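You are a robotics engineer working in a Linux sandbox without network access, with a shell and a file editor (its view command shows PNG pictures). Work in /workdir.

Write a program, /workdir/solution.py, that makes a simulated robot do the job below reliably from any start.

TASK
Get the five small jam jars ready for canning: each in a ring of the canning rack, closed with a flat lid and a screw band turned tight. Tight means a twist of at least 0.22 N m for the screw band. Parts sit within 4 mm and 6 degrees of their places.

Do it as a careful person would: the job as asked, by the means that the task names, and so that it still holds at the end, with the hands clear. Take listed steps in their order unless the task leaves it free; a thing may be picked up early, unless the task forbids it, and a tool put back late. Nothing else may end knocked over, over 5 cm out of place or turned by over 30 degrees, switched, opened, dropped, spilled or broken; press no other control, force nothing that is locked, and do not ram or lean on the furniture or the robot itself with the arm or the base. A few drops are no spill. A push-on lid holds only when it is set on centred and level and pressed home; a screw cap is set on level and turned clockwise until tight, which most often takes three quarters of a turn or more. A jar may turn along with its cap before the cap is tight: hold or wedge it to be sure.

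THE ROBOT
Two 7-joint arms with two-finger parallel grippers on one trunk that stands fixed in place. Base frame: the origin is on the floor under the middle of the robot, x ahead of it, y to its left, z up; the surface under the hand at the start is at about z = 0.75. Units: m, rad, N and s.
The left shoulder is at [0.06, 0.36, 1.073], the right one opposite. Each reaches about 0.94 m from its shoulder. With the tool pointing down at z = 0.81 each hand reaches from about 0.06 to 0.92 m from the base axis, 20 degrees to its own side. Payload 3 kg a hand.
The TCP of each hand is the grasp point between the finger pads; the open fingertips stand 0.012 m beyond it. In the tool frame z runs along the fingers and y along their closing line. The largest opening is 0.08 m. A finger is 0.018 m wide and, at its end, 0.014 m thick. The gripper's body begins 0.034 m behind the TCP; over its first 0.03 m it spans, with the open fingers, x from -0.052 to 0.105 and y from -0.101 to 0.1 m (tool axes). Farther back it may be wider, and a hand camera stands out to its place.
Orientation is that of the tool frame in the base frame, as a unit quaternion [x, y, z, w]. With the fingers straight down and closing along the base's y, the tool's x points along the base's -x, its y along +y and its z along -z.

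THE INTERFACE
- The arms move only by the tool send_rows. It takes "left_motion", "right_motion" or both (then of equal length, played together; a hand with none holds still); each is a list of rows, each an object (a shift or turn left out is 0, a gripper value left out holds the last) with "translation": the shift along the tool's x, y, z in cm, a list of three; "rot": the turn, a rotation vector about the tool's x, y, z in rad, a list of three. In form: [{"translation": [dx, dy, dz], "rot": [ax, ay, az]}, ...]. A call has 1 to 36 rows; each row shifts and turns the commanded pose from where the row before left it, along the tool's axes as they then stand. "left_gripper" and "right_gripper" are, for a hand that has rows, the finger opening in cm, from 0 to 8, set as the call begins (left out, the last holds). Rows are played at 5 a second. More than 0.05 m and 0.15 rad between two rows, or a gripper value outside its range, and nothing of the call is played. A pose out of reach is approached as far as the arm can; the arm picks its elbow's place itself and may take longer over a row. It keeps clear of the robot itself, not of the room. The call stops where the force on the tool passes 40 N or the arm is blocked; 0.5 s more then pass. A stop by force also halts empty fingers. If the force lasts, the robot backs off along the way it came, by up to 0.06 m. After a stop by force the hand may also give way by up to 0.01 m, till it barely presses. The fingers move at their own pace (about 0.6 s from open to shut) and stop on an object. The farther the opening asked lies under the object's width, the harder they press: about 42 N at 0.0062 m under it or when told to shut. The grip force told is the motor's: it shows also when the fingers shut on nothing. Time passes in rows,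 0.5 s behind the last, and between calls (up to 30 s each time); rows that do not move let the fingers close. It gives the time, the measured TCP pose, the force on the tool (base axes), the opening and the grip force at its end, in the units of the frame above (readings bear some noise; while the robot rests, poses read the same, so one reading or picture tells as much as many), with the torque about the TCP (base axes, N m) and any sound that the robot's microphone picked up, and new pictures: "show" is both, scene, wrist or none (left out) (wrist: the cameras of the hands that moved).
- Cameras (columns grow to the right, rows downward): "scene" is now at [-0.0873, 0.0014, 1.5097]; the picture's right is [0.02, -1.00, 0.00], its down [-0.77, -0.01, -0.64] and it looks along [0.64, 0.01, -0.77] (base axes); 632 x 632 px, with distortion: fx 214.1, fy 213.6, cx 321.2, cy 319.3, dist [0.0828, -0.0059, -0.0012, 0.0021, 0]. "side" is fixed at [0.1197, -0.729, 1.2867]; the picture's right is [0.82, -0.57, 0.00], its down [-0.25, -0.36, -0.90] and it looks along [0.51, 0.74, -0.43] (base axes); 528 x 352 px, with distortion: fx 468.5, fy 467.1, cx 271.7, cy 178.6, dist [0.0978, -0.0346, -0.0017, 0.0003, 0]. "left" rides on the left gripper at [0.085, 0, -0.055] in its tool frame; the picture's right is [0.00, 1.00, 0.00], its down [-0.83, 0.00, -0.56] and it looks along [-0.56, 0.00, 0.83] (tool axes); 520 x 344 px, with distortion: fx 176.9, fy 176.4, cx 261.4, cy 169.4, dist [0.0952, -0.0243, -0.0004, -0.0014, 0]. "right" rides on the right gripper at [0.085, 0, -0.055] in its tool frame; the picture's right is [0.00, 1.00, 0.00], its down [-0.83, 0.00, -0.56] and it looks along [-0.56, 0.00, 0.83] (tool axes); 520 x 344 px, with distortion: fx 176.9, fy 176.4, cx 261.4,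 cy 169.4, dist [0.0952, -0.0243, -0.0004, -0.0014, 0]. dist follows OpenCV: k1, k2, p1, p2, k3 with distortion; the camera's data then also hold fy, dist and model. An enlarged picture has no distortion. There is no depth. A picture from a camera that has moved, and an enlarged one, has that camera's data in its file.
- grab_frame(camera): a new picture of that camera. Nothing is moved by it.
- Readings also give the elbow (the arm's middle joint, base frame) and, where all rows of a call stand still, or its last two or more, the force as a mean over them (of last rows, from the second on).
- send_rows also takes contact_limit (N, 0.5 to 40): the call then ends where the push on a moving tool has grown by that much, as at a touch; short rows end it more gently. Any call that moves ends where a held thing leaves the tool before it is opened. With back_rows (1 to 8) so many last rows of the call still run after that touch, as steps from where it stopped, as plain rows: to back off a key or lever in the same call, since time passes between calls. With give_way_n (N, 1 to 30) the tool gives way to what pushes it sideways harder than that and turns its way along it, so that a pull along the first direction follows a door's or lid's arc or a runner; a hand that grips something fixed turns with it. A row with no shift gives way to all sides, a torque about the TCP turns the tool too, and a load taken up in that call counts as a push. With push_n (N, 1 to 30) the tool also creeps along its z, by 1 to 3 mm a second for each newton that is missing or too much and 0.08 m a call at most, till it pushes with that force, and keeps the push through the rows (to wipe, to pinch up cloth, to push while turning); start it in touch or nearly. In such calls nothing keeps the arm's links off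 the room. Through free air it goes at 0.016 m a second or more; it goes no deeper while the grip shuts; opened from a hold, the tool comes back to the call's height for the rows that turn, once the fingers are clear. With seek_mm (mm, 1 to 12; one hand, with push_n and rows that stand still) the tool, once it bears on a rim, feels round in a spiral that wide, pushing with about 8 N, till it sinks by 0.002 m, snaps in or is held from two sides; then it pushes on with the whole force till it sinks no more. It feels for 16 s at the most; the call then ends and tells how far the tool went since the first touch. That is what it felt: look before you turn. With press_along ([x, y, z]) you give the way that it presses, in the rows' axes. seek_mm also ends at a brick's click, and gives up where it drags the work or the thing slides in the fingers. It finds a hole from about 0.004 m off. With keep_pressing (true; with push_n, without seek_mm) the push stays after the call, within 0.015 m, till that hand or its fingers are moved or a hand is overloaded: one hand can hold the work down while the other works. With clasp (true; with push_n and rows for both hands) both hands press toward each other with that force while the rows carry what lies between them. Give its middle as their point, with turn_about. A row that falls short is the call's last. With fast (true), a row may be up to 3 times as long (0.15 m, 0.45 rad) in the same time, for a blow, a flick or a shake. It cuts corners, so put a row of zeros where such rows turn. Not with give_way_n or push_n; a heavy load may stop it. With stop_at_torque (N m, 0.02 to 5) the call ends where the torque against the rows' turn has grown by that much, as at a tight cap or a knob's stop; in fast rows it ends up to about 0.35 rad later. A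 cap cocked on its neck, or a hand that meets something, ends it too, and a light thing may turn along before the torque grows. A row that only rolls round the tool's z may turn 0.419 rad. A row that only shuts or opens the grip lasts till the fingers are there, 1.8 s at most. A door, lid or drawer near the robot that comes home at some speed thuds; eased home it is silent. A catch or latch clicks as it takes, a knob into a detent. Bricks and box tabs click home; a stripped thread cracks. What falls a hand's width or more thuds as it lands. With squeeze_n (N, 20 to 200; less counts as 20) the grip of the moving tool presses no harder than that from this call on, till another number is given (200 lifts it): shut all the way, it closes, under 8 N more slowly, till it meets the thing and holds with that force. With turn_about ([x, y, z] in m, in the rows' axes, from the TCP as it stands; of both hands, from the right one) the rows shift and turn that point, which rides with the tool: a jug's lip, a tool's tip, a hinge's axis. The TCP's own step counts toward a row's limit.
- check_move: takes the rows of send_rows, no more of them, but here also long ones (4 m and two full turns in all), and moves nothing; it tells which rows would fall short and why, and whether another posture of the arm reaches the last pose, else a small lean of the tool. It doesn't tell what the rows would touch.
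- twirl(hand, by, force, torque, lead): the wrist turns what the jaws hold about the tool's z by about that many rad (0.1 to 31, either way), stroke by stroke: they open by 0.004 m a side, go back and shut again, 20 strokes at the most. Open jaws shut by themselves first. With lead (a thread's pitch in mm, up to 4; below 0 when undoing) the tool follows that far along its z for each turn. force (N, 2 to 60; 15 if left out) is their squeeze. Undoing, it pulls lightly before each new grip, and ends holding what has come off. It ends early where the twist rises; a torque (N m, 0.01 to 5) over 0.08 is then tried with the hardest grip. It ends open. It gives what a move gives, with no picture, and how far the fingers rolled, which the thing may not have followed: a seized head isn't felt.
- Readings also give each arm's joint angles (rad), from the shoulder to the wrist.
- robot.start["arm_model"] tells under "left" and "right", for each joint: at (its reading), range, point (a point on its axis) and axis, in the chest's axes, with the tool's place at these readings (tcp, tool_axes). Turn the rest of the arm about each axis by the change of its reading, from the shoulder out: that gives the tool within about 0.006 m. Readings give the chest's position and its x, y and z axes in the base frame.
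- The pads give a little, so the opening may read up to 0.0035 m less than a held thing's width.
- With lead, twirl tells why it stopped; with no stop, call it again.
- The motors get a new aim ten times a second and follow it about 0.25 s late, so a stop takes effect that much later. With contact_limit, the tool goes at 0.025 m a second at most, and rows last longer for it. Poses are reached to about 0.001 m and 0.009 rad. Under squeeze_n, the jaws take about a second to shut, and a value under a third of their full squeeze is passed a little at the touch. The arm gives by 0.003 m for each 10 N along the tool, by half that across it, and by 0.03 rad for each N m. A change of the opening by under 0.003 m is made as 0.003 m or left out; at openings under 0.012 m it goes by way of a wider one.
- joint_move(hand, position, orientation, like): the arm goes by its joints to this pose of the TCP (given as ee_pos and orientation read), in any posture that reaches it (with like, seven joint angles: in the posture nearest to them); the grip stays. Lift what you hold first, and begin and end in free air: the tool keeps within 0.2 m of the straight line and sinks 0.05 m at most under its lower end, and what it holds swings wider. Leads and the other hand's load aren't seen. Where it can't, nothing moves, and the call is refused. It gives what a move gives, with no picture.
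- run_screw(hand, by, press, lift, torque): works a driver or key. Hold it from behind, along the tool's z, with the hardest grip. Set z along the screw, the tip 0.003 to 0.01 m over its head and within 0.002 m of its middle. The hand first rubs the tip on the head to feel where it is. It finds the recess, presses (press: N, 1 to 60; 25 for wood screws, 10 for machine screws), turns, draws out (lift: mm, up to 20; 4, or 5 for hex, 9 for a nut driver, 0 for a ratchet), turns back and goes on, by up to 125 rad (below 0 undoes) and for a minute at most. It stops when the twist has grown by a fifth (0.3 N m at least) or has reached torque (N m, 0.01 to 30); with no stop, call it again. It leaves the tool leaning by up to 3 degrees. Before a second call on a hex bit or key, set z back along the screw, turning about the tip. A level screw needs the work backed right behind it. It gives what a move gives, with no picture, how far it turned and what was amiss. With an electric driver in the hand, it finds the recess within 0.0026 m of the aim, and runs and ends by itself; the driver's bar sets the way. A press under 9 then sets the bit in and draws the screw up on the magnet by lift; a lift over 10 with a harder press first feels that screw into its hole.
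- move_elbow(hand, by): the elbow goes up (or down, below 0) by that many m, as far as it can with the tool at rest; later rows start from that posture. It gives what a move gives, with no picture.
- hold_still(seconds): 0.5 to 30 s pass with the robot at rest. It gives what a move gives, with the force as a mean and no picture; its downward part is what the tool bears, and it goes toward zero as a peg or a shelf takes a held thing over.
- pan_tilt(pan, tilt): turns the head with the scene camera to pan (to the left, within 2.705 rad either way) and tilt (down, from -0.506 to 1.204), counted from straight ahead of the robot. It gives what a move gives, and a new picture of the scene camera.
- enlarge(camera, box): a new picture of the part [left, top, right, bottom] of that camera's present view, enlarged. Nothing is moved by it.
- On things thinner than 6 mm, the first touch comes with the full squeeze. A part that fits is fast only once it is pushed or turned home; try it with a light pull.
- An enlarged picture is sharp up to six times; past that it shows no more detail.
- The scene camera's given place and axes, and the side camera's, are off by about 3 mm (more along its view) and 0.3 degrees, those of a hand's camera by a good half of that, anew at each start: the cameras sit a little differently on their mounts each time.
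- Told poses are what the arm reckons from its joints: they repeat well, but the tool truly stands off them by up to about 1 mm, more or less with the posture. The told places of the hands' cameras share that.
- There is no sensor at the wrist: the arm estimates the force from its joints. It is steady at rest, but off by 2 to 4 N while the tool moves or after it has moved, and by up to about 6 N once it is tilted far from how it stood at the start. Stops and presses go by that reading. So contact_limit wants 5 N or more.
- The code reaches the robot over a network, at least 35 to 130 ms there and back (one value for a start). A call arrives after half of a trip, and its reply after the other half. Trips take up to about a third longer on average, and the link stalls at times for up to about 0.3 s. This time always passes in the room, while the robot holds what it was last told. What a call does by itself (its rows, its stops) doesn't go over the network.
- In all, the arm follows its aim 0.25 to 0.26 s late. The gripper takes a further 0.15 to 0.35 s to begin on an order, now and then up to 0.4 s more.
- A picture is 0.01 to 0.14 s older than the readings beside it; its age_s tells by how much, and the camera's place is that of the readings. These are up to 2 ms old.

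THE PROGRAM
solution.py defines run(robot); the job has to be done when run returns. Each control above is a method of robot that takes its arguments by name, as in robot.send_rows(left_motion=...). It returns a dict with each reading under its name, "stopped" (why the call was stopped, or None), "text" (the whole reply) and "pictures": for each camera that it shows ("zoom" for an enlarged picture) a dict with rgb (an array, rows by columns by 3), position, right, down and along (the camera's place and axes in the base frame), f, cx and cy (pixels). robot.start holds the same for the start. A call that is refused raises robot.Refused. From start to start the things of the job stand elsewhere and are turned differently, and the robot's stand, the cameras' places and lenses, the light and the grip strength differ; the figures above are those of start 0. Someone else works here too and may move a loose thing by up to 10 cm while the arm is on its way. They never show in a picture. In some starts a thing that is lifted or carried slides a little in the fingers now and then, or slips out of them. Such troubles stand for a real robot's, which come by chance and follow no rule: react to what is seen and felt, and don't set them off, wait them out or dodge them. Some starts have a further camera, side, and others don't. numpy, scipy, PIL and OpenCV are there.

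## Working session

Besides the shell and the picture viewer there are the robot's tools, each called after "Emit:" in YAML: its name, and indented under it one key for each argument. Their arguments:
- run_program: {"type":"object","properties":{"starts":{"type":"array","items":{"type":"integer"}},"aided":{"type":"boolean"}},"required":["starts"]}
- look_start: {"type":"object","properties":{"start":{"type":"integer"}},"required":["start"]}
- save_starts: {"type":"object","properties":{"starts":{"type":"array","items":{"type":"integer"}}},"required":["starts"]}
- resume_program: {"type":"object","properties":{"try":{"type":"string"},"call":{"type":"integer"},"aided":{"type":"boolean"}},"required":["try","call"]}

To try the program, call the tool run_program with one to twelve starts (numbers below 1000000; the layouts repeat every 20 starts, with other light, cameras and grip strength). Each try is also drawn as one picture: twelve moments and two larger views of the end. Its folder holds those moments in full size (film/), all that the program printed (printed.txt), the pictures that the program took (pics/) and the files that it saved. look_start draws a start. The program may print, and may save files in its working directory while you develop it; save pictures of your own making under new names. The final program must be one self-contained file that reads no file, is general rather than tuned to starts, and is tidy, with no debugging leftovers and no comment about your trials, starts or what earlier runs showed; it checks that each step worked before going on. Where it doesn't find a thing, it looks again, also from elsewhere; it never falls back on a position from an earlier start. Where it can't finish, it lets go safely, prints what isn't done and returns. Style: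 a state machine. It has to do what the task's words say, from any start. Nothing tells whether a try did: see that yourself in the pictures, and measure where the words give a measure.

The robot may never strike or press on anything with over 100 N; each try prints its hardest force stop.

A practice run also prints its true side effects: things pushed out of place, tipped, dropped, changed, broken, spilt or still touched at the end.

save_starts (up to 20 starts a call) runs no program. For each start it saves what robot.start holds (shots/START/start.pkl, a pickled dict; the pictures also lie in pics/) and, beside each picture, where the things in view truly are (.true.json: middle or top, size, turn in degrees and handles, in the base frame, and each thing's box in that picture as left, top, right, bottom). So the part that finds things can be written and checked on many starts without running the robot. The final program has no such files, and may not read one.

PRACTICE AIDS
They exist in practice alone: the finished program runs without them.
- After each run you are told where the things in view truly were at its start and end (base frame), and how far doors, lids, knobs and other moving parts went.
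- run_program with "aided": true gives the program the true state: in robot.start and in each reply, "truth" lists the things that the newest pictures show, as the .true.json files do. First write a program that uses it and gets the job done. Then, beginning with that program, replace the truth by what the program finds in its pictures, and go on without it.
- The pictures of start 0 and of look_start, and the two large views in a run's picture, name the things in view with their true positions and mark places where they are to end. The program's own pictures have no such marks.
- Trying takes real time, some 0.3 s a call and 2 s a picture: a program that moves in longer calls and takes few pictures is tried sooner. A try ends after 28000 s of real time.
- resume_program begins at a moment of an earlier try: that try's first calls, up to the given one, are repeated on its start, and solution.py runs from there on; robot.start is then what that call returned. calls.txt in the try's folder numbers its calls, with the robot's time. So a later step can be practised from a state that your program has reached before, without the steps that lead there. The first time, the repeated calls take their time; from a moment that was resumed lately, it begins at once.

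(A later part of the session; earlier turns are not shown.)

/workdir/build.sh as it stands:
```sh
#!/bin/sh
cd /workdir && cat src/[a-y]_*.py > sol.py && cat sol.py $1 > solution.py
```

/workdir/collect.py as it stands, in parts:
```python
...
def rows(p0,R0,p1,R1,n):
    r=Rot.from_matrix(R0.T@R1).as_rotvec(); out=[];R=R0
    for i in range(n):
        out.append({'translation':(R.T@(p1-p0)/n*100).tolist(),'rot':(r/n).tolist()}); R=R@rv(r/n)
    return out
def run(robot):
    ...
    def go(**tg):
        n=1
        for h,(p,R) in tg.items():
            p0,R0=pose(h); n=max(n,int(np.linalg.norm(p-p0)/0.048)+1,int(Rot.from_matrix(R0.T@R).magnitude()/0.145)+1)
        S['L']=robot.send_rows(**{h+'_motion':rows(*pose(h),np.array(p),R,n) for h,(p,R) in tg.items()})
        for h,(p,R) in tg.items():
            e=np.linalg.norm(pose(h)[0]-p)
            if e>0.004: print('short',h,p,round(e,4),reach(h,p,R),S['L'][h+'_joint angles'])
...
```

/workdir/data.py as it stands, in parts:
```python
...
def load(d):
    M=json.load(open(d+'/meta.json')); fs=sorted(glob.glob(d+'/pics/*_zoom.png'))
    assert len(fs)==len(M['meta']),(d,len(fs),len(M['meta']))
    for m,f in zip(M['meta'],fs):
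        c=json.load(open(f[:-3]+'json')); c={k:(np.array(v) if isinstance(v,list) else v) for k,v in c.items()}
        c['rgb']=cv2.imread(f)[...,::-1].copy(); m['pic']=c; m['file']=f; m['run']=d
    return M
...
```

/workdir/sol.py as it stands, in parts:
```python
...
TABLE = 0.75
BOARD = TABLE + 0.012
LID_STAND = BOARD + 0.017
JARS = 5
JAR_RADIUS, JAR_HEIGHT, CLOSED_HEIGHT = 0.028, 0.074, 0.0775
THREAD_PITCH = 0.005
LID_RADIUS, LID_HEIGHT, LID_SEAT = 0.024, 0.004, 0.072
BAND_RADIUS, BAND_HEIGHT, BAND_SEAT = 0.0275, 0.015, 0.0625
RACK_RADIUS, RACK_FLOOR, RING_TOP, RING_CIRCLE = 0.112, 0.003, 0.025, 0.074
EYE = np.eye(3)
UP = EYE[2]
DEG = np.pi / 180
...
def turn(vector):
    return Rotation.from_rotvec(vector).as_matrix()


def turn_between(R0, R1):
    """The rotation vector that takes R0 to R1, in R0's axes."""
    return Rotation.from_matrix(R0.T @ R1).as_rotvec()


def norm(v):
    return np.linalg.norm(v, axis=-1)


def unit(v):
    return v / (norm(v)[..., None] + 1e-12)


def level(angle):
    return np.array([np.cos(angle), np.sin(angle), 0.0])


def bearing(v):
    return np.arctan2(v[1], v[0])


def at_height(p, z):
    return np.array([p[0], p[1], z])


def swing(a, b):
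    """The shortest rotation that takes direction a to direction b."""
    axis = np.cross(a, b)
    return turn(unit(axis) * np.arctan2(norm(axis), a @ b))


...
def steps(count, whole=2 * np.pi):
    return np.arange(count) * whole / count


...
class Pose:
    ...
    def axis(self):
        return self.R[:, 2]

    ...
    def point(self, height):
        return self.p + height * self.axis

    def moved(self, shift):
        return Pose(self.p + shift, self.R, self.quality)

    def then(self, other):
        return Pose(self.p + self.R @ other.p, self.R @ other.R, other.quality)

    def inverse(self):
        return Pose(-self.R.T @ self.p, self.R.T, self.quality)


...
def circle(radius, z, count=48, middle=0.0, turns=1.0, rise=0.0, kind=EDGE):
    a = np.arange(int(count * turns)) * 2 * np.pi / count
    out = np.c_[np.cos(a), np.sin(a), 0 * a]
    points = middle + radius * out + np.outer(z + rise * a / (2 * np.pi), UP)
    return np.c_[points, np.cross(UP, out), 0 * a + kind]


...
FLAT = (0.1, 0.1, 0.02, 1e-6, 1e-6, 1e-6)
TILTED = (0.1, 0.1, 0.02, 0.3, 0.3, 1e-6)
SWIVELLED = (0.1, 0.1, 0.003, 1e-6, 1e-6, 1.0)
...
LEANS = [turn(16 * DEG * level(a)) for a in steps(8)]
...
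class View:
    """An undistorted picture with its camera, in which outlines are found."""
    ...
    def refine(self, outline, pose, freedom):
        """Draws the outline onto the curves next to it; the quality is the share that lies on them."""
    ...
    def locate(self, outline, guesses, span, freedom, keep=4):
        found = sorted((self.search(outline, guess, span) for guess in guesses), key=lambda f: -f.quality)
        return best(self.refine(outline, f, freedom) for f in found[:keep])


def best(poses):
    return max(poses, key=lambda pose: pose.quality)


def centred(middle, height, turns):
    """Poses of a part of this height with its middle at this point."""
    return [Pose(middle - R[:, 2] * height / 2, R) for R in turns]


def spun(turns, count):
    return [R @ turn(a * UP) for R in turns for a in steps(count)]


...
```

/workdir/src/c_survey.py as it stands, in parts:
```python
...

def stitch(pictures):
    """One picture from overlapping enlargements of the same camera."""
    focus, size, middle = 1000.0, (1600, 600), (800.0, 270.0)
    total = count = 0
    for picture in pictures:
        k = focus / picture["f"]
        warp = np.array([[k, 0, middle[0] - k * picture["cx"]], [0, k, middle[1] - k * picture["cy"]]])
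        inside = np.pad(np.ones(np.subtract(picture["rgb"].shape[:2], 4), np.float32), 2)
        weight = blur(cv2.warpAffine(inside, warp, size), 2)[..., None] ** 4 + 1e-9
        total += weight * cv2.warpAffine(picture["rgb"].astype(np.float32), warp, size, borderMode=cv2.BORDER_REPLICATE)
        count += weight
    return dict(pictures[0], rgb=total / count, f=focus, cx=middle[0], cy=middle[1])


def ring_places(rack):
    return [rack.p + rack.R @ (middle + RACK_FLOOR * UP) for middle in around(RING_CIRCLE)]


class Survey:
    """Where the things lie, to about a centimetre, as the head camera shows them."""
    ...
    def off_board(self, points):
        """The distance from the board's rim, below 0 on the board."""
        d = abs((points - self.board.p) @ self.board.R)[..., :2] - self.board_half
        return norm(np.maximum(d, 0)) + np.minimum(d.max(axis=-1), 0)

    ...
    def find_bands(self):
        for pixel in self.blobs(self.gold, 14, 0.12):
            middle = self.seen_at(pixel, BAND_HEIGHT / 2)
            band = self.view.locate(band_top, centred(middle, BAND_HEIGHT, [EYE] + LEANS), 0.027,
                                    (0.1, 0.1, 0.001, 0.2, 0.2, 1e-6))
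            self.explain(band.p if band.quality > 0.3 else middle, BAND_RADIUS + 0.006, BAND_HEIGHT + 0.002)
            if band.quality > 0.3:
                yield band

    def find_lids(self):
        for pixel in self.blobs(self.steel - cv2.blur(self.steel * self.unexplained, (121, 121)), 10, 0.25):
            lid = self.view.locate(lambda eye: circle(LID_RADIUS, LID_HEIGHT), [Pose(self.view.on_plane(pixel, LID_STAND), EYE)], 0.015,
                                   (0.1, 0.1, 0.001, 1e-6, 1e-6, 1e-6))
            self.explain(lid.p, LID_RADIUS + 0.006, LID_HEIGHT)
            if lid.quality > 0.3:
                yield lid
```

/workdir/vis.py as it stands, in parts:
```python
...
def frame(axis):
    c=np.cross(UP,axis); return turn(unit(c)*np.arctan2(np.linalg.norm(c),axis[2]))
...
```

```bash
cd /workdir && sed -i 's/band.quality > 0.3 else middle/band.quality > 0.22 else middle/; s/            if band.quality > 0.3:/            if band.quality > 0.22:/; s/if lid.quality > 0.3:/if lid.quality > 0.22:/' src/c_survey.py && cat > src/d_close.py <<'E'


# ---------------------------------------------------------------- close looks with a hand camera

SEEN = 0.33   # the least quality of a fit that counts as found
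SURE = 0.55   # a fit this good ends the search for other explanations


def on_floors(p, floors, turns=(EYE,)):
    return [Pose(at_height(p, z), R) for z in floors for R in turns]


def find_lid(view, guess, span=0.035):
    return view.locate(lid_top, on_floors(guess.p, (LID_STAND, BOARD, TABLE)), span, TILTED)


def find_band(view, guess, span=0.03):
    band = view.locate(band_top, on_floors(guess.p, (BOARD, TABLE)), span, TILTED)
    if band.quality < SURE:
        middle = at_height(guess.point(BAND_HEIGHT / 2), TABLE + 0.015)
        band = best([band, view.locate(band_top, centred(middle, BAND_HEIGHT, LEANS), span, TILTED)])
    return band


def find_open_jar(view, guess, span=0.03):
    middle = guess.point(JAR_HEIGHT / 2)
    lying = [turn(a * UP) @ turn(np.pi / 2 * EYE[1]) for a in steps(36)]
    attempts = (
        (jar_mouth, on_floors(middle, (BOARD, TABLE), spun([EYE], 6)), TILTED),
        (jar_mouth, centred(at_height(middle, TABLE + 0.043), JAR_HEIGHT, spun(LEANS, 4)), TILTED),
        (jar_side, centred(at_height(middle, TABLE + JAR_RADIUS), JAR_HEIGHT, spun(lying, 4)), SWIVELLED))
    jar = Pose(guess.p, guess.R)
    for outline, guesses, freedom in attempts:
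        if jar.quality < SURE:
            jar = best([jar, view.locate(outline, guesses, span, freedom, keep=8)])
    return jar


def with_thread_start(view, jar):
    """The fit with the thread's ends in their places, which makes its height exact."""
    screwed = (Pose(jar.point(THREAD_PITCH * a / (2 * np.pi)), jar.R @ turn(a * UP)) for a in steps(18) - np.pi)
    return best(view.refine(jar_mouth, pose, FLAT) for pose in screwed)


def find_near(view, outline, guess, span=0.006, rises=(0.0,)):
    """A part that is about where it is expected, but may have shifted or tipped."""
    tips = [EYE] + [turn(8 * DEG * level(a)) for a in steps(4)]
    return view.locate(outline, [Pose(guess.p + z * UP, R @ guess.R) for z in rises for R in tips], span, TILTED)
E
cat > src/e_hand.py <<'E'


# ---------------------------------------------------------------- the hands

DOWN = np.diag([-1.0, 1.0, -1.0])
FINGERTIP = 0.012
MAX_OPENING = 0.08
MAX_STRETCH = 0.705     # from the shoulder to the wrist
MAX_ROLL = 150 * DEG    # of the last joint, from the middle of its range
GIVE = 0.0003           # m for each N along the tool


class Trouble(Exception):
    """A step did not work out.  The job goes on from a new survey."""


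def hand_points(opening):
    """Points on the outside of the fingers, the gripper's body, its camera and the wrist."""
    product = itertools.product
    fingers = [(x, side * (opening / 2 + out), z) for x, side in product((-0.01, 0.01), (-1, 1))
               for out, z in ((0, FINGERTIP), (0.014, FINGERTIP), (0.021, -0.01), (0.027, -0.03))]
    body = product((-0.032, 0, 0.032), np.linspace(-0.101, 0.101, 9), (-0.034, -0.09))
    back = product((-0.052,), (-0.04, 0, 0.04), (-0.04, -0.064))
    camera = product((0.06, 0.085, 0.105), (-0.02, 0.02), (-0.034, -0.075))
    wrist = [circle(radius, z, 12)[:, :3] for radius, z in ((0.055, -0.13), (0.06, -0.17), (0.075, -0.22))]
    return np.vstack([fingers, list(body), list(back), list(camera)] + wrist)


def grip_in_part(height, spin, tilt):
    """The tool in a round part's frame.  A tilt above 0 raises the camera."""
    return Pose(height * UP, turn(spin * UP) @ turn(tilt * EYE[1]) @ DOWN)


class Hand:
    """One arm with its gripper and camera."""

    def __init__(self, robot, side, readings):
        self.robot, self.side, self.readings = robot, side, readings
        self.sign = 1 if side == "left" else -1
        self.shoulder = np.array([0.06, self.sign * 0.36, 1.073])
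        self.home = Pose(np.array([0.32, self.sign * 0.58, 1.0]), DOWN)
        picture = robot.start["pictures"][side]
        self.lens = {key: picture[key] for key in ("f", "cx", "cy")}
        self.picture_size = np.array(picture["rgb"].shape[1::-1])
        axes = np.transpose([picture["right"], picture["down"], picture["along"]])
        self.camera = self.pose.inverse().then(Pose(np.array(picture["position"]), axes))
        self.camera_error = None
        self.load = None

    def reading(self, name):
        return self.readings[f"{self.side}_{name}"]

    @property
    def pose(self):
        return Pose(np.array(self.reading("ee_pos")), Rotation.from_quat(self.reading("orientation")).as_matrix())

    @property
    def opening(self):
        return self.reading("gripper_width")

    def middle_yaw(self, p):
        return bearing(p - self.shoulder) - self.sign * 45 * DEG

    def roll(self, pose):
        """How far the last joint stands from the middle of its range, counter-clockwise from above."""
        yaw = bearing(-(swing(pose.axis, -UP) @ pose.R)[:, 0])
        return (yaw - self.middle_yaw(pose.p) + np.pi) % (2 * np.pi) - np.pi

    def upright(self, p, roll):
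        return Pose(p, turn((self.middle_yaw(p) + roll) * UP) @ DOWN)

    def stretch(self, pose):
        arm = pose.point(-0.207) - self.shoulder
        along = arm @ pose.axis
        return np.hypot(along, norm(arm - along * pose.axis) - 0.088)

    def way(self, start, goal, step=0.045, turn_step=0.135):
        """Poses along a straight line that keep the last joint within its range."""
        yaws = [self.middle_yaw(pose.p) + self.roll(pose) for pose in (start, goal)]
        angle = abs(yaws[1] - yaws[0]) + np.arccos(np.clip(start.axis @ goal.axis, -1, 1))
        count = int(max(norm(goal.p - start.p) / step, angle / turn_step)) + 1
        shares = (np.arange(count) + 0.5) / count if count > 1 else []
        return [Pose(start.p + s * (goal.p - start.p),
                     swing(-UP, unit(start.axis + s * (goal.axis - start.axis)))
                     @ turn((yaws[0] + s * (yaws[1] - yaws[0])) * UP) @ DOWN) for s in [*shares, 1.0]]

    def rows(self, goals, **pace):
        poses = [self.pose]
        for goal in goals:
            poses += self.way(poses[-1], goal, **pace)
        return [{"translation": (100 * a.R.T @ (b.p - a.p)).tolist(), "rot": turn_between(a.R, b.R).tolist()}
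                for a, b in zip(poses, poses[1:])]

    def send(self, rows, opening=None, **options):
        """Plays rows and tells why they were stopped, if they were."""
        if opening is not None:
            options[f"{self.side}_gripper"] = 100 * min(opening, MAX_OPENING)
        for first in range(0, len(rows), 36):
            self.readings.update(self.robot.send_rows(**{f"{self.side}_motion": rows[first:first + 36]}, **options))
            if self.readings["stopped"]:
                break
        return self.readings["stopped"]

    def move(self, *goals, opening=None, **pace):
        stopped = self.send(self.rows(goals, **pace), opening)
        if stopped or norm(self.pose.p - goals[-1].p) > 0.012 or norm(turn_between(self.pose.R, goals[-1].R)) > 5 * DEG:
            raise Trouble(f"the {self.side} hand did not get through: {stopped}")

    def settle(self, goal, tolerance=0.0004):
        for _ in range(4):
            if norm(self.pose.p - goal.p) < tolerance and norm(turn_between(self.pose.R, goal.R)) < 0.4 * DEG:
                return
            self.move(goal)

    def feel(self, goal, force=7, step=0.005):
        """Goes to the goal slowly and tells whether something was touched on the way."""
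        return bool(self.send(self.rows([goal], step=step), contact_limit=force))

    def grip(self, opening):
        self.send([{}], opening)

    def look(self, points, margin):
        """An enlarged picture that holds these points, each with this margin around it."""
        camera = self.pose.then(self.camera)
        d = (np.atleast_2d(points) - camera.p) @ camera.R
        slope, half = d[:, :2] / d[:, 2:], margin * norm(d)[:, None] / d[:, 2:] ** 2
        low, high = self.lens["f"] * (slope - half).min(axis=0), self.lens["f"] * (slope + half).max(axis=0)
        size = self.picture_size * np.clip(max((high - low) / self.picture_size), 0.2, 1)
        corner = np.clip([self.lens["cx"], self.lens["cy"]] + (low + high - size) / 2, 0, self.picture_size - size)
        box = [int(v) for v in (*corner, *(corner + size))]
        picture = self.robot.enlarge(camera=self.side, box=box)["pictures"]["zoom"]
        return View(picture, 0.0 if self.camera_error is None else -self.pose.R @ self.camera_error)


# ---------------------------------------------------------------- room for the hands

@dataclass(eq=False)
class Obstacle:
    p: np.ndarray
    radius: float
    top: float


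class Room:
    """The things on the table as upright cylinders."""

    def __init__(self, survey, lid_stands):
        self.survey = survey
        self.obstacles = (
            [Obstacle(survey.rack.p, RACK_RADIUS, BOARD + RING_TOP)]
            + [Obstacle(p, JAR_RADIUS, p[2] + CLOSED_HEIGHT) for p in survey.racked]
            + [Obstacle(jar.p, JAR_RADIUS if jar.quality else 0.046, BOARD + CLOSED_HEIGHT) for jar in survey.jars]
            + [Obstacle(band.p, BAND_RADIUS, BOARD + BAND_HEIGHT + 0.025 * band.tilt) for band in survey.bands]
            + [Obstacle(lid.p, LID_RADIUS, LID_STAND + LID_HEIGHT) for lid in survey.lids]
            + [Obstacle(p, 0.036, LID_STAND) for p in lid_stands])

    def remove(self, p):
        near = [o for o in self.obstacles[1:] if norm((o.p - p)[:2]) < 0.04 and o.top != LID_STAND]
        self.obstacles = [o for o in self.obstacles if o not in near]

    def add_jar(self, p):
        self.remove(p)
        self.obstacles.append(Obstacle(p, JAR_RADIUS, p[2] + CLOSED_HEIGHT + 0.008))

    def clearance(self, pose, points, apart_from=None):
        """The least gap from these points of the tool to anything but the named place's thing.

        Sideways gaps count less, as the survey knows places less well than heights; gaps to
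        the table count more, as fingertips have to come close to it.
        """
        points = points @ pose.R.T + pose.p
        others = [o for o in self.obstacles if apart_from is None or o.radius == RACK_RADIUS
                  or norm((o.p - apart_from)[:2]) > 0.04]
        x, y, radius, top = np.array([[*o.p[:2], o.radius, o.top] for o in others]).T
        beside = np.hypot(points[:, :1] - x, points[:, 1:2] - y) - radius - 0.006
        board = np.maximum(self.survey.off_board(points) - 0.006, 4 * (points[:, 2] - BOARD))
        return min(np.maximum(beside, 2 * (points[:, 2:] - top)).min(), board.min(), 4 * (points[:, 2].min() - TABLE))
E
cat > src/f_job.py <<'E'


# ---------------------------------------------------------------- the job

@dataclass(frozen=True)
class Part:
    """How a kind of part is taken: the TCP's height over its underside and the gripper's readings."""
    name: str
    radius: float
    height: float
    grip_height: float
    width: float
    opening: float


OPEN_JAR = Part("jar", JAR_RADIUS, JAR_HEIGHT, 0.052, 0.0555, 0.074)
CLOSED_JAR = Part("closed jar", JAR_RADIUS, CLOSED_HEIGHT, 0.075, 0.0538, 0.068)
LID = Part("lid", LID_RADIUS, LID_HEIGHT, 0.011, 0.047, 0.062)
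BAND = Part("band", BAND_RADIUS, BAND_HEIGHT, BAND_HEIGHT, 0.0538, 0.066)


@dataclass(eq=False)
class Load:
    part: Part
    in_hand: Pose

    def points(self):
        rims = np.vstack([circle(self.part.radius, z, 12)[:, :3] for z in (0, self.part.height)])
        return rims @ self.in_hand.R.T + self.in_hand.p


@dataclass(eq=False)
class Plan:
    hand: Hand
    pose: Pose
    tilt: float
    cost: float


LOOK_BACK = 0.07        # from a part's top back along the tool to the TCP, when looking at it
OVER_ALL = 0.865        # an empty hand travels with all of it above this
GRIP_TILTS = np.array([0, 8, -8, 16, -16, 24, -24, 32]) * DEG
RIGHTING_TILTS = np.array([60, 65, 70]) * DEG
SCREW_PUSH = 10
TWIST = 0.22
MAX_TROUBLES = 25


def say(*words):
    print(*words)


class Job:
    """The state machine.  Each state does one step, checks it and names the next state."""

    def __init__(self, robot):
        self.robot = robot
        self.readings = dict(robot.start)
        self.left, self.right = (Hand(robot, side, self.readings) for side in ("left", "right"))
        self.hands = (self.left, self.right)
        self.seen = self.room = self.lid_stands = self.head_lens = None
        self.jar = None
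        self.misses = []

    def run(self):
        state, troubles = self.survey, 0
        while state is not None:
            try:
                state = state()
            except (Trouble, self.robot.Refused) as trouble:
                say("trouble:", trouble)
                troubles += 1
                self.let_go()
                state = self.survey if troubles < MAX_TROUBLES else self.give_up

    # ------------------------------------------------------------ states

    def survey(self):
        """Looks over the table and chooses the jar to work on."""
        for hand in self.hands:
            self.park(hand)
        if self.head_lens is None:
            self.head_lens = self.robot.pan_tilt(pan=0.0, tilt=0.8)["pictures"]["scene"]
        f, cx, cy = (self.head_lens[key] for key in ("f", "cx", "cy"))
        boxes = [[int(v) for v in (cx + f * u, cy - f * 0.27, cx + f * (u + 0.6), cy + f * 0.33)] for u in (-0.8, -0.3, 0.2)]
        pictures = [self.robot.enlarge(camera="scene", box=box)["pictures"]["zoom"] for box in boxes]
        self.seen = Survey(View(stitch(pictures)), self.seen and self.seen.rack)
        if self.lid_stands is None:
            self.lid_stands = [lid.p for lid in self.seen.lids]
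        self.room = Room(self.seen, self.lid_stands)
        if len(self.seen.racked) == JARS:
            say("All five jars stand closed in the rack.")
            return None
        self.jar = self.choose(self.seen.jars, "jar", lambda jar: norm((jar.p - [0.4, 0, 0])[:2]) - 0.3 * (jar.p[0] < 0.49))
        return self.fetch_jar

    def fetch_jar(self):
        """Stands the jar upright on a free spot in front of the board."""
        if self.jar.quality and self.good_work_spot(self.jar.p):
            return self.inspect
        plan, jar = self.approach(self.hands[:1], OPEN_JAR, self.jar, find_open_jar)
        hand = plan.hand
        self.room.remove(self.jar.p)
        self.room.remove(jar.point(JAR_HEIGHT / 2))
        spot = self.work_spot()
        self.take(hand, OPEN_JAR, jar, plan.pose)
        self.set_down(hand, spot, plan.tilt)
        self.jar = Pose(spot, EYE)
        self.room.add_jar(spot)
        self.park(hand)
        return self.inspect

    def inspect(self):
        """Measures the open jar on the work spot."""
        self.calibrate(self.right)
        return self.put_lid

    def put_lid(self):
        hand = self.right
        guess = self.choose(self.seen.lids, "lid", lambda lid: -lid.p[1])
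        plan, lid = self.approach([hand], LID, guess, find_lid)
        self.seen.lids.remove(guess)
        self.take(hand, LID, lid, plan.pose)
        self.room.remove(lid.p)
        view = self.hover(hand, self.jar, LID_SEAT, lid_top, hand.roll(hand.pose))
        jar = view.locate(jar_mouth, [Pose(self.jar.p, R) for R in spun([EYE], 8)], 0.012, FLAT)
        if jar.quality < SEEN:
            raise Trouble("the jar is not where it stood")
        self.jar = Pose(at_height(jar.p, TABLE), EYE)
        seat = self.holding_at(hand, self.jar.point(LID_SEAT))
        hand.move(seat.moved(0.008 * UP), step=0.02)
        hand.settle(seat.moved(0.008 * UP))
        hand.feel(seat.moved(0.001 * UP), 5, 0.0015)
        self.release(hand)
        hand.move(hand.pose.moved(0.06 * UP))
        lid = find_near(hand.look(self.jar.point(JAR_HEIGHT), 0.045), lid_top, self.jar.moved(LID_SEAT * UP))
        if lid.quality < SEEN or norm(lid.p - self.jar.point(LID_SEAT)) > 0.003 or lid.tilt > 4 * DEG:
            raise Trouble("the lid does not sit on the jar")
        return self.put_band

    def put_band(self):
        hand = self.right
        guess = self.choose(self.seen.bands, "band", lambda band: band.p[0] - 0.3 * band.p[1])
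        plan, band = self.approach([hand], BAND, guess, find_band)
        self.seen.bands.remove(guess)
        self.take(hand, BAND, band, plan.pose)
        self.room.remove(band.p)
        if plan.tilt:
            spot = self.free_spot(BAND)
            self.set_down(hand, spot, plan.tilt)
            self.seen.bands.append(Pose(spot, EYE))
            return self.put_band
        view = self.hover(hand, self.jar, BAND_SEAT + 0.008, band_top, MAX_ROLL)
        lid = find_near(view, lid_top, self.jar.moved(LID_SEAT * UP))
        if lid.quality < SEEN:
            raise Trouble("the jar is not where it stood")
        self.jar = Pose(at_height(lid.p, TABLE), EYE)
        seat = self.holding_at(hand, self.jar.point(BAND_SEAT))
        above = seat.moved((LID_SEAT + LID_HEIGHT + 0.003 - BAND_SEAT) * UP)
        hand.move(above, step=0.02)
        hand.settle(above)
        hand.feel(seat, 5, 0.002)
        if hand.pose.p[2] - seat.p[2] > 0.011:
            raise Trouble("the band does not go over the lid")
        self.stroke(hand)
        return self.screw

    def screw(self):
        """Runs the band down until it stops sinking."""
        hand = self.right
        for _ in range(5):
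            band = self.see_band(hand, MAX_ROLL)
            if band.p[2] - TABLE < BAND_SEAT + 0.0008:
                return self.tighten
            self.close_on(hand, BAND, band, hand.upright(band.point(BAND.grip_height), MAX_ROLL))
            self.stroke(hand)
        raise Trouble("the band does not run down")

    def tighten(self):
        """Lifts the jar by its band, holds it with the left hand and twists."""
        top, side = self.right, self.left
        self.see_band(top, self.twist_roll())
        jar = self.jar
        self.close_on(top, CLOSED_JAR, jar, top.upright(jar.point(CLOSED_JAR.grip_height), self.twist_roll()))
        hold = self.side_hold(jar.p)
        self.travel(side, Pose(hold.point(-0.08), hold.R), MAX_OPENING)
        top.move(top.pose.moved((hold.p[2] - 0.027 - jar.p[2]) * UP), step=0.025)
        self.check_hold(top)
        side.move(Pose(hold.point(-0.045), hold.R))
        if side.feel(hold, 10):
            raise Trouble("the left hand met the jar")
        side.settle(hold, 0.001)
        side.grip(0)
        if abs(side.opening - OPEN_JAR.width) > 0.003:
            raise Trouble("the left hand does not hold the jar")
        twist = self.twist(top, side)
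        side.grip(MAX_OPENING)
        side.move(Pose(hold.point(-0.08), hold.R))
        self.set_down(top, jar.p, 0.0)
        self.park(side)
        if twist < 1.3 * TWIST:
            raise Trouble("the band is not tight")
        return self.rack

    def rack(self):
        """Stands the closed jar in the farthest free ring."""
        free = [k for k, place in enumerate(ring_places(self.seen.rack))
                if all(norm(place - taken) > 0.03 for taken in self.seen.racked)]
        ring = max(free, key=lambda k: ring_places(self.seen.rack)[k][0])
        goal = Pose(ring_places(self.seen.rack)[ring], EYE)
        plan = self.plan(self.hands, CLOSED_JAR, goal, GRIP_TILTS[GRIP_TILTS >= 0])
        hand = plan.hand
        self.park(self.other(hand))
        self.calibrate(hand)
        rack = self.see_rack(hand)
        place = min(ring_places(rack), key=lambda p: norm(p - goal.p))
        grip, jar = self.approach([hand], CLOSED_JAR, self.jar, self.find_closed_jar, [plan.tilt], hand.roll(plan.pose))
        self.take(hand, CLOSED_JAR, jar, grip.pose)
        self.room.remove(jar.p)
        plan = self.plan([hand], CLOSED_JAR, Pose(place, EYE), [plan.tilt], hand.roll(plan.pose))
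        self.carry(hand, plan.pose.moved((RING_TOP + 0.008) * UP))
        band = self.in_hand(hand, hand.look(hand.pose.p, 0.045), band_top, BAND_SEAT)
        seat = self.holding_at(hand, place)
        hand.move(seat.moved((RING_TOP + 0.002) * UP))
        hand.settle(seat.moved((RING_TOP + 0.002) * UP), 0.0006)
        hand.feel(seat.moved(-0.004 * UP), 7, 0.003)
        if hand.pose.p[2] - seat.p[2] > 0.008:
            raise Trouble("the jar does not go into its ring")
        self.release(hand)
        self.room.add_jar(place)
        hand.move(hand.pose.moved(0.05 * UP))
        return self.survey

    def give_up(self):
        say("Not done:", JARS - len(self.seen.racked), "jars are not closed and in the rack.")
        for hand in self.hands:
            self.park(hand)

    # ------------------------------------------------------------ choosing

    def other(self, hand):
        return self.right if hand is self.left else self.left

    def choose(self, things, name, cost):
        """The cheapest thing; one at a place where a step has failed comes later."""
        if not things:
            raise Trouble(f"no {name} in sight")
        return min(things, key=lambda thing: cost(thing) + sum(norm((thing.p - p)[:2]) < 0.04 for p in self.misses))

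    def side_hold(self, spot):
        """The left hand's pose for holding a jar that has been lifted off this spot."""
        return Pose(at_height(spot, TABLE + 0.125), turn(-95 * DEG * UP) @ turn(-85 * DEG * EYE[1]) @ DOWN)

    def twist_roll(self):
        return 125 * DEG - self.right.middle_yaw(self.jar.p)

    def work_room(self, spot, apart_from=None):
        hold, points = self.side_hold(spot), hand_points(MAX_OPENING)
        around_jar = circle(0.06, 0.03, 16)[:, :3]
        return min(self.room.clearance(Pose(spot, EYE), around_jar, apart_from),
                   *(self.room.clearance(Pose(hold.point(back), hold.R), points, apart_from) for back in (0, -0.04, -0.08)))

    def good_work_spot(self, p):
        return 0.36 < p[0] < 0.45 and -0.17 < p[1] < 0.1 and self.work_room(at_height(p, TABLE), p) > 0.005

    def work_spot(self):
        spots = [np.array([x, y, TABLE]) for x in (0.41, 0.38) for y in (-0.03, -0.08, 0.03, -0.14)]
        return max(spots, key=lambda spot: min(self.work_room(spot), 0.02))

    def free_spot(self, part):
        spots = [np.array([x, y, TABLE]) for x in (0.43, 0.37) for y in (-0.22, -0.3, -0.14, -0.38)]
        return max(spots, key=lambda spot: min(self.room.clearance(Pose(spot, EYE), circle(0.11, 0.02, 24)[:, :3]), 0.02))

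    def plan(self, hands, part, thing, tilts=None, roll=None):
        """The best way for one of these hands to hold the part in this pose."""
        lying = thing.tilt > 45 * DEG
        if tilts is None:
            tilts = RIGHTING_TILTS if lying else GRIP_TILTS
        base, points = Pose(thing.p, swing(UP, thing.axis)), hand_points(part.opening)
        plans = []
        for hand, tilt, spin in itertools.product(hands, tilts, steps(72 if lying else 36)):
            pose = base.then(grip_in_part(part.grip_height, spin, tilt))
            stretch = max(hand.stretch(pose), hand.stretch(pose.moved(0.06 * UP)))
            if pose.axis[2] > -0.3 or stretch > MAX_STRETCH or abs(hand.roll(pose)) > MAX_ROLL:
                continue
            gap = min(self.room.clearance(Pose(pose.point(back), pose.R), points, thing.point(part.height / 2))
                      for back in (0, -0.03))
            usual = hand.sign * 45 * DEG if roll is None else roll
            cost = (max(0, 0.012 - gap) * 150 + max(0, 0.003 - gap) * 600 + max(0, stretch - 0.68) * 12
                    + 0.4 * bool(tilt) + abs(tilt) + 0.1 * abs(hand.roll(pose) - usual))
            plans.append(Plan(hand, pose, tilt, cost))
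        if not plans:
            raise Trouble(f"a {part.name} is out of reach")
        return min(plans, key=lambda plan: plan.cost)

    # ------------------------------------------------------------ moving

    def travel(self, hand, goal, opening=None):
        """Brings an empty hand to the goal, over the top of everything."""
        start, points = hand.pose, hand_points(MAX_OPENING)
        ends = [pose.moved(max(0, OVER_ALL - pose.p[2] - (points @ pose.R[2]).min()) * UP) for pose in (start, goal)]
        if norm((goal.p - start.p)[:2]) < 0.03 and norm(turn_between(start.R, goal.R)) < 0.3:
            ends = []
        hand.move(*(end for end, pose in zip(ends, (start, goal)) if end.p[2] > pose.p[2] + 0.002), goal, opening=opening)

    def park(self, hand):
        if norm(hand.pose.p - hand.home.p) > 0.02:
            self.travel(hand, hand.home)

    def carry(self, hand, goal):
        """Brings a load to the goal as low as the things on the way allow."""
        start = hand.pose
        points = np.vstack([hand_points(hand.opening), hand.load.points()])
        lane = [None] + [np.array([0.42, y, 0]) for y in (start.p[1], goal.p[1])]
        for rise, via in itertools.product(np.arange(0, 0.16, 0.015), lane):
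            z = max(start.p[2], goal.p[2]) + rise
            stops = [Pose(at_height(pose.p, z), pose.R) for pose in (start, goal)]
            if via is not None:
                stops.insert(1, Pose(at_height(via, z), hand.way(*stops)[len(hand.way(*stops)) // 2].R))
            poses = [pose for a, b in zip(stops, stops[1:]) for pose in hand.way(a, b, step=0.02)]
            if all(self.room.clearance(pose, points) > 0.012 and hand.stretch(pose) < MAX_STRETCH + 0.008 for pose in poses):
                break
        hand.move(*stops, goal, step=0.03)
        self.check_hold(hand)

    def holding_at(self, hand, p):
        """The hand's pose that stands its load upright at p, with the least turn."""
        held = hand.pose.then(hand.load.in_hand)
        return Pose(p, swing(held.axis, UP) @ held.R).then(hand.load.in_hand.inverse())

    # ------------------------------------------------------------ looking

    def approach(self, hands, part, thing, find, tilts=None, roll=None):
        """Goes over the part and looks, until it shows where the hand is about to take it."""
        plan = self.plan(hands, part, thing, tilts, roll)
        hand = plan.hand
        self.park(self.other(hand))
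        for _ in range(4):
            back = LOOK_BACK + max(0.0, part.height - part.grip_height)
            self.travel(hand, Pose(plan.pose.point(-back), plan.pose.R), part.opening)
            seen = find(hand.look([thing.p, thing.point(part.height)], 0.06), thing)
            if seen.quality < SEEN:
                self.misses.append(thing.p)
                raise Trouble(f"the {part.name} is not where it was")
            thing = seen if seen.tilt > 5 * DEG else Pose(seen.point(part.height) - part.height * UP, EYE)
            before, plan = plan, self.plan([hand], part, thing, tilts, hand.roll(plan.pose))
            if norm(plan.pose.p - before.pose.p) < 0.015 and norm(turn_between(plan.pose.R, before.pose.R)) < 12 * DEG:
                return plan, thing
        raise Trouble(f"the {part.name} does not show the same twice")

    def calibrate(self, hand):
        """Finds how far the hand's camera sits off its told place, from two opposite views of the jar."""
        if hand.camera_error is not None:
            return
        seen = []
        for roll in (-90 * DEG * hand.sign, 90 * DEG * hand.sign):
            self.travel(hand, hand.upright(self.jar.point(JAR_HEIGHT + 0.05), roll))
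            view = hand.look(self.jar.point(JAR_HEIGHT), 0.05)
            if hand is self.right:
                jar = with_thread_start(view, view.locate(jar_mouth, [Pose(self.jar.p, R) for R in spun([EYE], 8)], 0.02, FLAT))
            else:
                jar = view.locate(band_top, [self.jar.moved(BAND_SEAT * UP)], 0.02, FLAT).moved(-BAND_SEAT * UP)
            if jar.quality < SEEN:
                raise Trouble("the jar is not where it stood")
            seen.append((jar.p, hand.pose.R))
        (p0, R0), (p1, R1) = seen
        middle = at_height((p0 + p1) / 2, TABLE)
        hand.camera_error = (R0.T @ (p0 - middle) + R1.T @ (p1 - middle)) / 2
        self.jar = Pose(middle, EYE)

    def in_hand(self, hand, view, outline, height=0.0):
        """Measures how the load sits between the fingers."""
        expected = hand.pose.then(hand.load.in_hand)
        seen = find_near(view, outline, Pose(expected.point(height), expected.R), rises=(0.0, -0.004))
        if seen.quality < SEEN:
            raise Trouble(f"the {hand.load.part.name} has moved in the fingers")
        hand.load.in_hand = hand.pose.inverse().then(Pose(seen.point(-height), seen.R))

    def hover(self, hand, jar, seat, outline, roll):
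        """Holds the load over the jar, and gives a picture that shows both."""
        self.carry(hand, hand.upright(jar.point(JAR_HEIGHT + 0.05 + hand.load.part.grip_height), roll))
        view = hand.look([hand.pose.point(0.005), jar.point(JAR_HEIGHT)], 0.033)
        self.in_hand(hand, view, outline)
        return view

    def see_band(self, hand, roll):
        """Looks at the band on the jar from above."""
        goal = hand.upright(self.jar.point(CLOSED_HEIGHT + 0.04), roll)
        if norm(hand.pose.p - goal.p) < 0.06:
            hand.move(Pose(goal.p, hand.pose.R), opening=BAND.opening)
            self.spin(hand, roll - hand.roll(hand.pose), 0.4)
        self.travel(hand, goal, BAND.opening)
        band = find_near(hand.look(self.jar.point(JAR_HEIGHT), 0.045), band_top, self.jar.moved(BAND_SEAT * UP), 0.012, (0.0, 0.005))
        if band.quality < SEEN:
            raise Trouble("the jar is not where it stood")
        self.jar = Pose(at_height(band.point(BAND_HEIGHT / 2), TABLE), EYE)
        return band

    def find_closed_jar(self, view, guess):
        return view.locate(band_top, [guess.moved(BAND_SEAT * UP)], 0.03, FLAT).moved(-BAND_SEAT * UP)

    def see_rack(self, hand):
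        middle = self.seen.rack.p
        R = turn(bearing(middle - hand.shoulder) * UP) @ DOWN
        camera = Pose(np.zeros(3), R).then(hand.camera)
        self.travel(hand, Pose(middle - camera.p - 0.27 * unit(camera.axis - 0.25 * UP), R), MAX_OPENING)
        rack = hand.look(middle, 0.135).locate(rack_plate, [Pose(middle, turn(a * DEG * UP) @ self.seen.rack.R) for a in (-2, 0, 2)],
                                               0.02, SWIVELLED)
        if rack.quality < 0.25:
            raise Trouble("the rack is not where it was")
        return rack

    # ------------------------------------------------------------ taking and putting

    def close_on(self, hand, part, thing, grip):
        """Comes down along the tool and shuts the fingers on the part."""
        clear = FINGERTIP + 0.01 + max(0.0, part.height - part.grip_height)
        hand.move(Pose(grip.point(-clear), grip.R), opening=part.opening, step=0.03)
        hand.settle(Pose(grip.point(-clear), grip.R), 0.001)
        if hand.feel(grip) and norm(hand.pose.p - grip.p) > 0.003:
            self.misses.append(thing.p)
            raise Trouble(f"the fingers met something at the {part.name}")
        hand.settle(grip, 0.0006)
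        hand.grip(0)
        if abs(hand.opening - part.width) > 0.003:
            self.misses.append(thing.p)
            raise Trouble(f"the fingers did not shut on the {part.name}")
        hand.load = Load(part, hand.pose.inverse().then(thing))
        hand.load.in_hand.p[1] = 0.0

    def take(self, hand, part, thing, grip):
        self.close_on(hand, part, thing, grip)
        hand.move(hand.pose.moved(0.025 * UP), step=0.015)
        self.check_hold(hand)

    def check_hold(self, hand):
        if abs(hand.opening - hand.load.part.width) > 0.004:
            raise Trouble(f"the {hand.load.part.name} has slipped out")

    def set_down(self, hand, spot, tilt):
        part = hand.load.part
        plan = self.plan([hand], part, Pose(spot, EYE), [tilt], hand.roll(hand.pose))
        self.carry(hand, plan.pose.moved(0.012 * UP))
        if not hand.feel(plan.pose.moved(-0.008 * UP), 6, 0.003):
            raise Trouble(f"the {part.name} did not meet the table")
        self.release(hand)
        hand.move(Pose(hand.pose.point(-0.05), hand.pose.R))

    def release(self, hand):
        hand.grip(hand.load.part.opening)
        hand.load = None

    def let_go(self):
        for hand in self.hands:
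            if hand.load is not None and hand.opening > 0.02:
                hand.feel(hand.pose.moved(-0.15 * UP))
            hand.load = None
            hand.grip(MAX_OPENING)
            hand.send(hand.rows([Pose(hand.pose.point(-0.03), hand.pose.R)]))

    # ------------------------------------------------------------ screwing

    def spin(self, hand, angle, step, **options):
        """Turns the tool about its own axis, counter-clockwise from above."""
        count = int(abs(angle) / step) + 1
        return hand.send([{"rot": [0, 0, -angle / count]}] * count, **options)

    def stroke(self, hand):
        """Turns the held band clockwise as far as the wrist goes, pressing it on."""
        angle = hand.roll(hand.pose) + MAX_ROLL
        count = 36
        held = hand.load.in_hand
        rows = [{"rot": (-held.axis * angle / count).tolist()}] * count
        hand.send(rows, push_n=SCREW_PUSH, turn_about=held.point(BAND_HEIGHT / 2).tolist())
        hand.send([{"translation": [0, 0, -100 * GIVE * SCREW_PUSH]}])
        self.release(hand)

    def twist(self, top, side):
        def torques():
            self.readings.update(self.robot.hold_still(seconds=0.5))
            return np.array([top.reading("torque")[2], -side.reading("torque")[2]])

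        before = torques()
        for _ in range(3):
            stopped = self.spin(top, -0.35, 0.01, stop_at_torque=0.36)
            twist = torques() - before
            say("twist", stopped, twist, top.roll(top.pose) / DEG)
            if twist.mean() > 1.4 * TWIST:
                break
        return twist.mean()


def run(robot):
    Job(robot).run()
E
cat > dev.py <<'E'


# ---- development only
import pickle as _pk, time as _time, traceback as _tb
np.set_printoptions(precision=1, suppress=True, linewidth=220)
_D = dict(truth=None, n=0, pic=-1, fits=[], t=0)
def _mm(v): return np.array2string(np.array(v) * 1000, precision=1, separator=',').replace(' ', '')
class _Spy:
    def __init__(s, robot): s._r = robot; s.start = robot.start; s.Refused = robot.Refused
    def __getattr__(s, name):
        def call(**kw):
            r = getattr(s._r, name)(**kw); _D['n'] += 1
            if r.get('truth'): _D['truth'] = r['truth']
            if 'time_s' in r: _D['t'] = r['time_s']
            if name == 'enlarge': _D['pic'] += 1
            if name == 'send_rows':
                for h in ('left', 'right'):
                    if h + '_motion' in kw:
                        o = {k: (round(v, 2) if isinstance(v, float) else v) for k, v in kw.items() if not k.endswith('motion') and k != 'turn_about'}
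                        snd = [l for l in r['text'].split('\n') if 'sound' in l.lower() or 'heard' in l.lower()]
                        print(f"    #{_D['n']} t{r['time_s']:.0f} {h[0]} n{len(kw[h+'_motion'])} {o or ''} p{_mm(r[h+'_ee_pos'])} F{r[h+'_contact_force']} Tz{r[h+'_torque'][2]} w{r[h+'_gripper_width']*1000:.1f} q7 {r[h+'_joint angles'][6]:.2f}", r['stopped'] or '', *snd)
            return r
        return call
def _wrap_state(name):
    f = getattr(Job, name)
    def g(self):
        print(f"== {name} #{_D['n']} t{_D['t']:.0f}"); return f(self)
    setattr(Job, name, g)
for _n in ('survey', 'fetch_jar', 'inspect', 'put_lid', 'put_band', 'screw', 'tighten', 'rack', 'give_up'): _wrap_state(_n)
_loc = View.locate
def _locate(self, outline, guesses, span, freedom, keep=4):
    r = _loc(self, outline, guesses, span, freedom, keep)
    if self.rgb.shape[1] < 1000:
        nm = outline.__name__; key = nm.split('_')[0]; h = {'jar': 0.037, 'lid': 0.002, 'band': 0.0075, 'rack': 0.012}.get(key, 0); e = ''
        tt = [t for t in _D['truth'] or [] if key in t['name']]
        if tt:
            t = min(tt, key=lambda t: norm(r.point(h) - t['centre'])); e = f"err {_mm(r.point(h) - t['centre'])} truetilt {t['tilt']}"
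        print(f"  fit pic{_D['pic']} {nm} q{r.quality:.2f} p{_mm(r.p)} tilt{r.axis[:2] / DEG} {e}")
        _D['fits'].append(dict(pic=_D['pic'], eye=self.eye, name=nm, guess=(guesses[0].p, guesses[0].R), res=(r.p, r.R, r.quality), truth=_D['truth']))
    return r
View.locate = _locate
_sv = Survey.__init__
def _survey(self, *a, **k):
    _sv(self, *a, **k)
    print(f"  survey pic{_D['pic']} rack{_mm(self.rack.p[:2])} q{self.rack.quality:.2f} racked{len(self.racked)}", *(f"{n}:" + ' '.join(f"({x.p[0]:.2f},{x.p[1]:.2f} q{x.quality:.2f})" for x in getattr(self, n)) for n in ('jars', 'bands', 'lids')))
Survey.__init__ = _survey
_plan = Job.plan
def _plan2(self, hands, part, *a, **k):
    p = _plan(self, hands, part, *a, **k); print(f"  plan {part.name} {p.hand.side} tilt{p.tilt/DEG:.0f} roll{p.hand.roll(p.pose)/DEG:.0f} cost{p.cost:.2f} stretch{p.hand.stretch(p.pose):.3f}"); return p
Job.plan = _plan2
_ih = Job.in_hand
def _ih2(self, hand, *a, **k):
    b = hand.load.in_hand; _ih(self, hand, *a, **k); c = hand.load.in_hand
    print(f"  inhand {hand.load.part.name} p{_mm(c.p)} was{_mm(b.p)} tilt{(c.axis - b.axis) / DEG}")
Job.in_hand = _ih2
_cal = Job.calibrate
def _cal2(self, hand):
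    new = hand.camera_error is None; _cal(self, hand)
    if new: print('  calib', hand.side, _mm(hand.camera_error))
Job.calibrate = _cal2
MAX_TROUBLES = DEV_TROUBLES = 2
def run(robot):
    t0 = _time.time()
    try: Job(_Spy(robot)).run()
    except Exception: print(_tb.format_exc())
    _pk.dump(_D['fits'], open('fits.pkl', 'wb'))
    print('\n' * 40); print('end', _D['n'], _D['t'], round(_time.time() - t0))
E
./build.sh dev.py && python3 -c "import solution"
```

```text
(no output)
```

Emit:
run_program:
  starts: [65]
  aided: true

```text
start 65: the program ran to its end; ended at 230 s after 126 calls; force stops 0; side effects: none; picture: runs/010_start65/film.png
truly, at the start (base frame, m): canning rack middle [0.693, 0.004, 0.774], turned -89.0 degrees; small jam jar middle [0.775, 0.172, 0.799], turned 1.0 degrees; flat lid middle [0.538, -0.09, 0.781], turned -89.0 degrees; small jam jar middle [0.756, 0.276, 0.799], turned 161.0 degrees; flat lid middle [0.539, -0.165, 0.781], turned -89.0 degrees; small jam jar middle [0.51, 0.265, 0.799], turned 22.0 degrees; flat lid middle [0.54, -0.24, 0.781], turned -89.0 degrees; small jam jar middle [0.624, 0.17, 0.799], turned 154.0 degrees; flat lid middle [0.541, -0.315, 0.781], turned -89.0 degrees; small jam jar middle [0.632, 0.385, 0.799], turned -147.0 degrees; flat lid middle [0.542, -0.39, 0.781], turned -89.0 degrees; screw band middle [0.771, -0.185, 0.769], turned -89.0 degrees; screw band middle [0.785, -0.288, 0.769], turned 97.0 degrees; screw band middle [0.644, -0.465, 0.757], turned 154.0 degrees; screw band middle [0.646, -0.201, 0.769], turned 32.0 degrees; screw band middle [0.696, -0.375, 0.769], turned -8.0 degrees
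truly, at the end (base frame, m): canning rack middle [0.693, 0.004, 0.774], turned -89.0 degrees; small jam jar middle [0.775, 0.172, 0.799], turned 1.0 degrees; flat lid middle [0.408, -0.144, 0.824], turned 29.0 degrees; small jam jar middle [0.756, 0.276, 0.799], turned 161.0 degrees; flat lid middle [0.539, -0.165, 0.781], turned -89.0 degrees; small jam jar middle [0.551, 0.204, 0.799], turned 22.0 degrees; flat lid middle [0.54, -0.24, 0.781], turned -89.0 degrees; small jam jar middle [0.408, -0.143, 0.787], turned -131.0 degrees; flat lid middle [0.541, -0.315, 0.781], turned -89.0 degrees; small jam jar middle [0.632, 0.385, 0.799], turned -147.0 degrees; flat lid middle [0.542, -0.39, 0.781], turned -89.0 degrees; screw band middle [0.771, -0.185, 0.769], turned -89.0 degrees; screw band middle [0.785, -0.288, 0.769], turned 97.0 degrees; screw band middle [0.644, -0.465, 0.757], turned 154.0 degrees; screw band middle [0.408, -0.143, 0.82], turned -156.0 degrees; screw band middle [0.696, -0.375, 0.769], turned -8.0 degrees
 Tz0.02 w66.5 q7 -3.62 
    #106 t192 r n1 {'right_gripper': 0} p[407.4,-142.,828.2] F[-0.8, -0.9, 0.7] Tz-0.01 w54.1 q7 -3.62 
    #107 t199 r n36 {'push_n': 10} p[407.1,-142.,825.9] F[0.3, -1.1, 8.9] Tz0.03 w53.6 q7 1.11 
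    #108 t201 r n1  p[406.9,-142.1,826.3] F[-1.5, 0.5, -0.4] Tz-0.21 w53.6 q7 1.11 
    #109 t202 r n1 {'right_gripper': 6.6} p[407.2,-142.2,826.4] F[0.2, -1.5, 1.3] Tz-0.1 w65.5 q7 1.11 
trouble: the band does not run down
    #110 t204 l n1 {'left_gripper': 8.0} p[323.6,579.5,1004.7] F[0.2, -2.5, 0.4] Tz0.08 w80.0 q7 -0.43 
    #111 t205 l n1  p[323.7,579.5,1033.1] F[0.2, -2.0, 1.1] Tz0.13 w80.0 q7 -0.43 
    #112 t206 r n1 {'right_gripper': 8.0} p[407.2,-142.,826.7] F[-0.5, -0.5, 1.2] Tz0.02 w79.6 q7 1.11 
    #113 t207 r n1  p[406.6,-142.7,856.6] F[1.7, -1.5, 1.4] Tz-0.05 w79.6 q7 1.18 
== survey #113 t207
    #114 t208 l n1  p[320.1,579.6,1000.9] F[0.4, -3.1, 0.4] Tz0.12 w80.0 q7 -0.43 
    #115 t211 r n13  p[318.5,-579.5,999.5] F[0.0, -1.4, 0.1] Tz0.03 w79.6 q7 -1.08 
  survey pic18 rack[692.7,-0.8] q0.50 racked0 jars:(0.51,0.26 q0.63) (0.63,0.38 q0.65) (0.77,0.17 q0.71) (0.75,0.27 q0.70) bands:(0.77,-0.19 q0.52) (0.79,-0.29 q0.43) (0.45,-0.16 q0.40) (0.70,-0.38 q0.69) lids:(0.54,-0.17 q0.58) (0.54,-0.40 q0.57) (0.54,-0.32 q0.58) (0.54,-0.25 q0.57) (0.42,-0.48 q0.24)
== fetch_jar #118 t211
  plan jar left tilt0 roll48 cost0.00 stretch0.374
    #119 t218 l n10 {'left_gripper': 7.4} p[505.6,259.9,903.6] F[-0.4, -1.8, 2.1] Tz0.14 w74.1 q7 0.05 
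  fit pic19 jar_mouth q0.12 p[511.1,237.5,754.4] tilt[ 3.4 -4.5] err [-31.7,21.5,-7.8] truetilt 0
  fit pic19 jar_mouth q0.15 p[512.6,251.,760.3] tilt[ -0.9 -16.7] err [-33.1,27.2,-3.3] truetilt 0
  fit pic19 jar_side q0.12 p[526.3,270.7,775.8] tilt[  9.9 -56.4] err [-12.3,21.2,-23.2] truetilt 0
trouble: the jar is not where it was
    #121 t224 l n1 {'left_gripper': 8.0} p[506.3,260.2,903.6] F[-1.2, -1.7, 0.9] Tz0.14 w80.0 q7 0.05 
    #122 t225 l n1  p[506.5,260.1,934.3] F[-2.0, -1.2, -0.4] Tz0.08 w80.0 q7 0.05 
    #123 t226 r n1 {'right_gripper': 8.0} p[319.,-579.7,999.2] F[0.2, -0.6, 1.0] Tz-0.05 w79.6 q7 -1.07 
    #124 t226 r n1  p[318.8,-579.5,1029.7] F[-0.7, -0.9, -0.5] Tz-0.13 w79.6 q7 -1.08 
== give_up #124 t226
Not done: 5 jars are not closed and in the rack.
    #125 t229 l n10  p[319.7,580.1,999.9] F[0.5, -3.6, 0.2] Tz0.08 w80.0 q7 -0.43 
    #126 t230 r n1  p[319.5,-579.6,1000.1] F[0.1, 0.2, 1.2] Tz-0.12 w79.6 q7 -1.08 









































end 126 229.6 340
```

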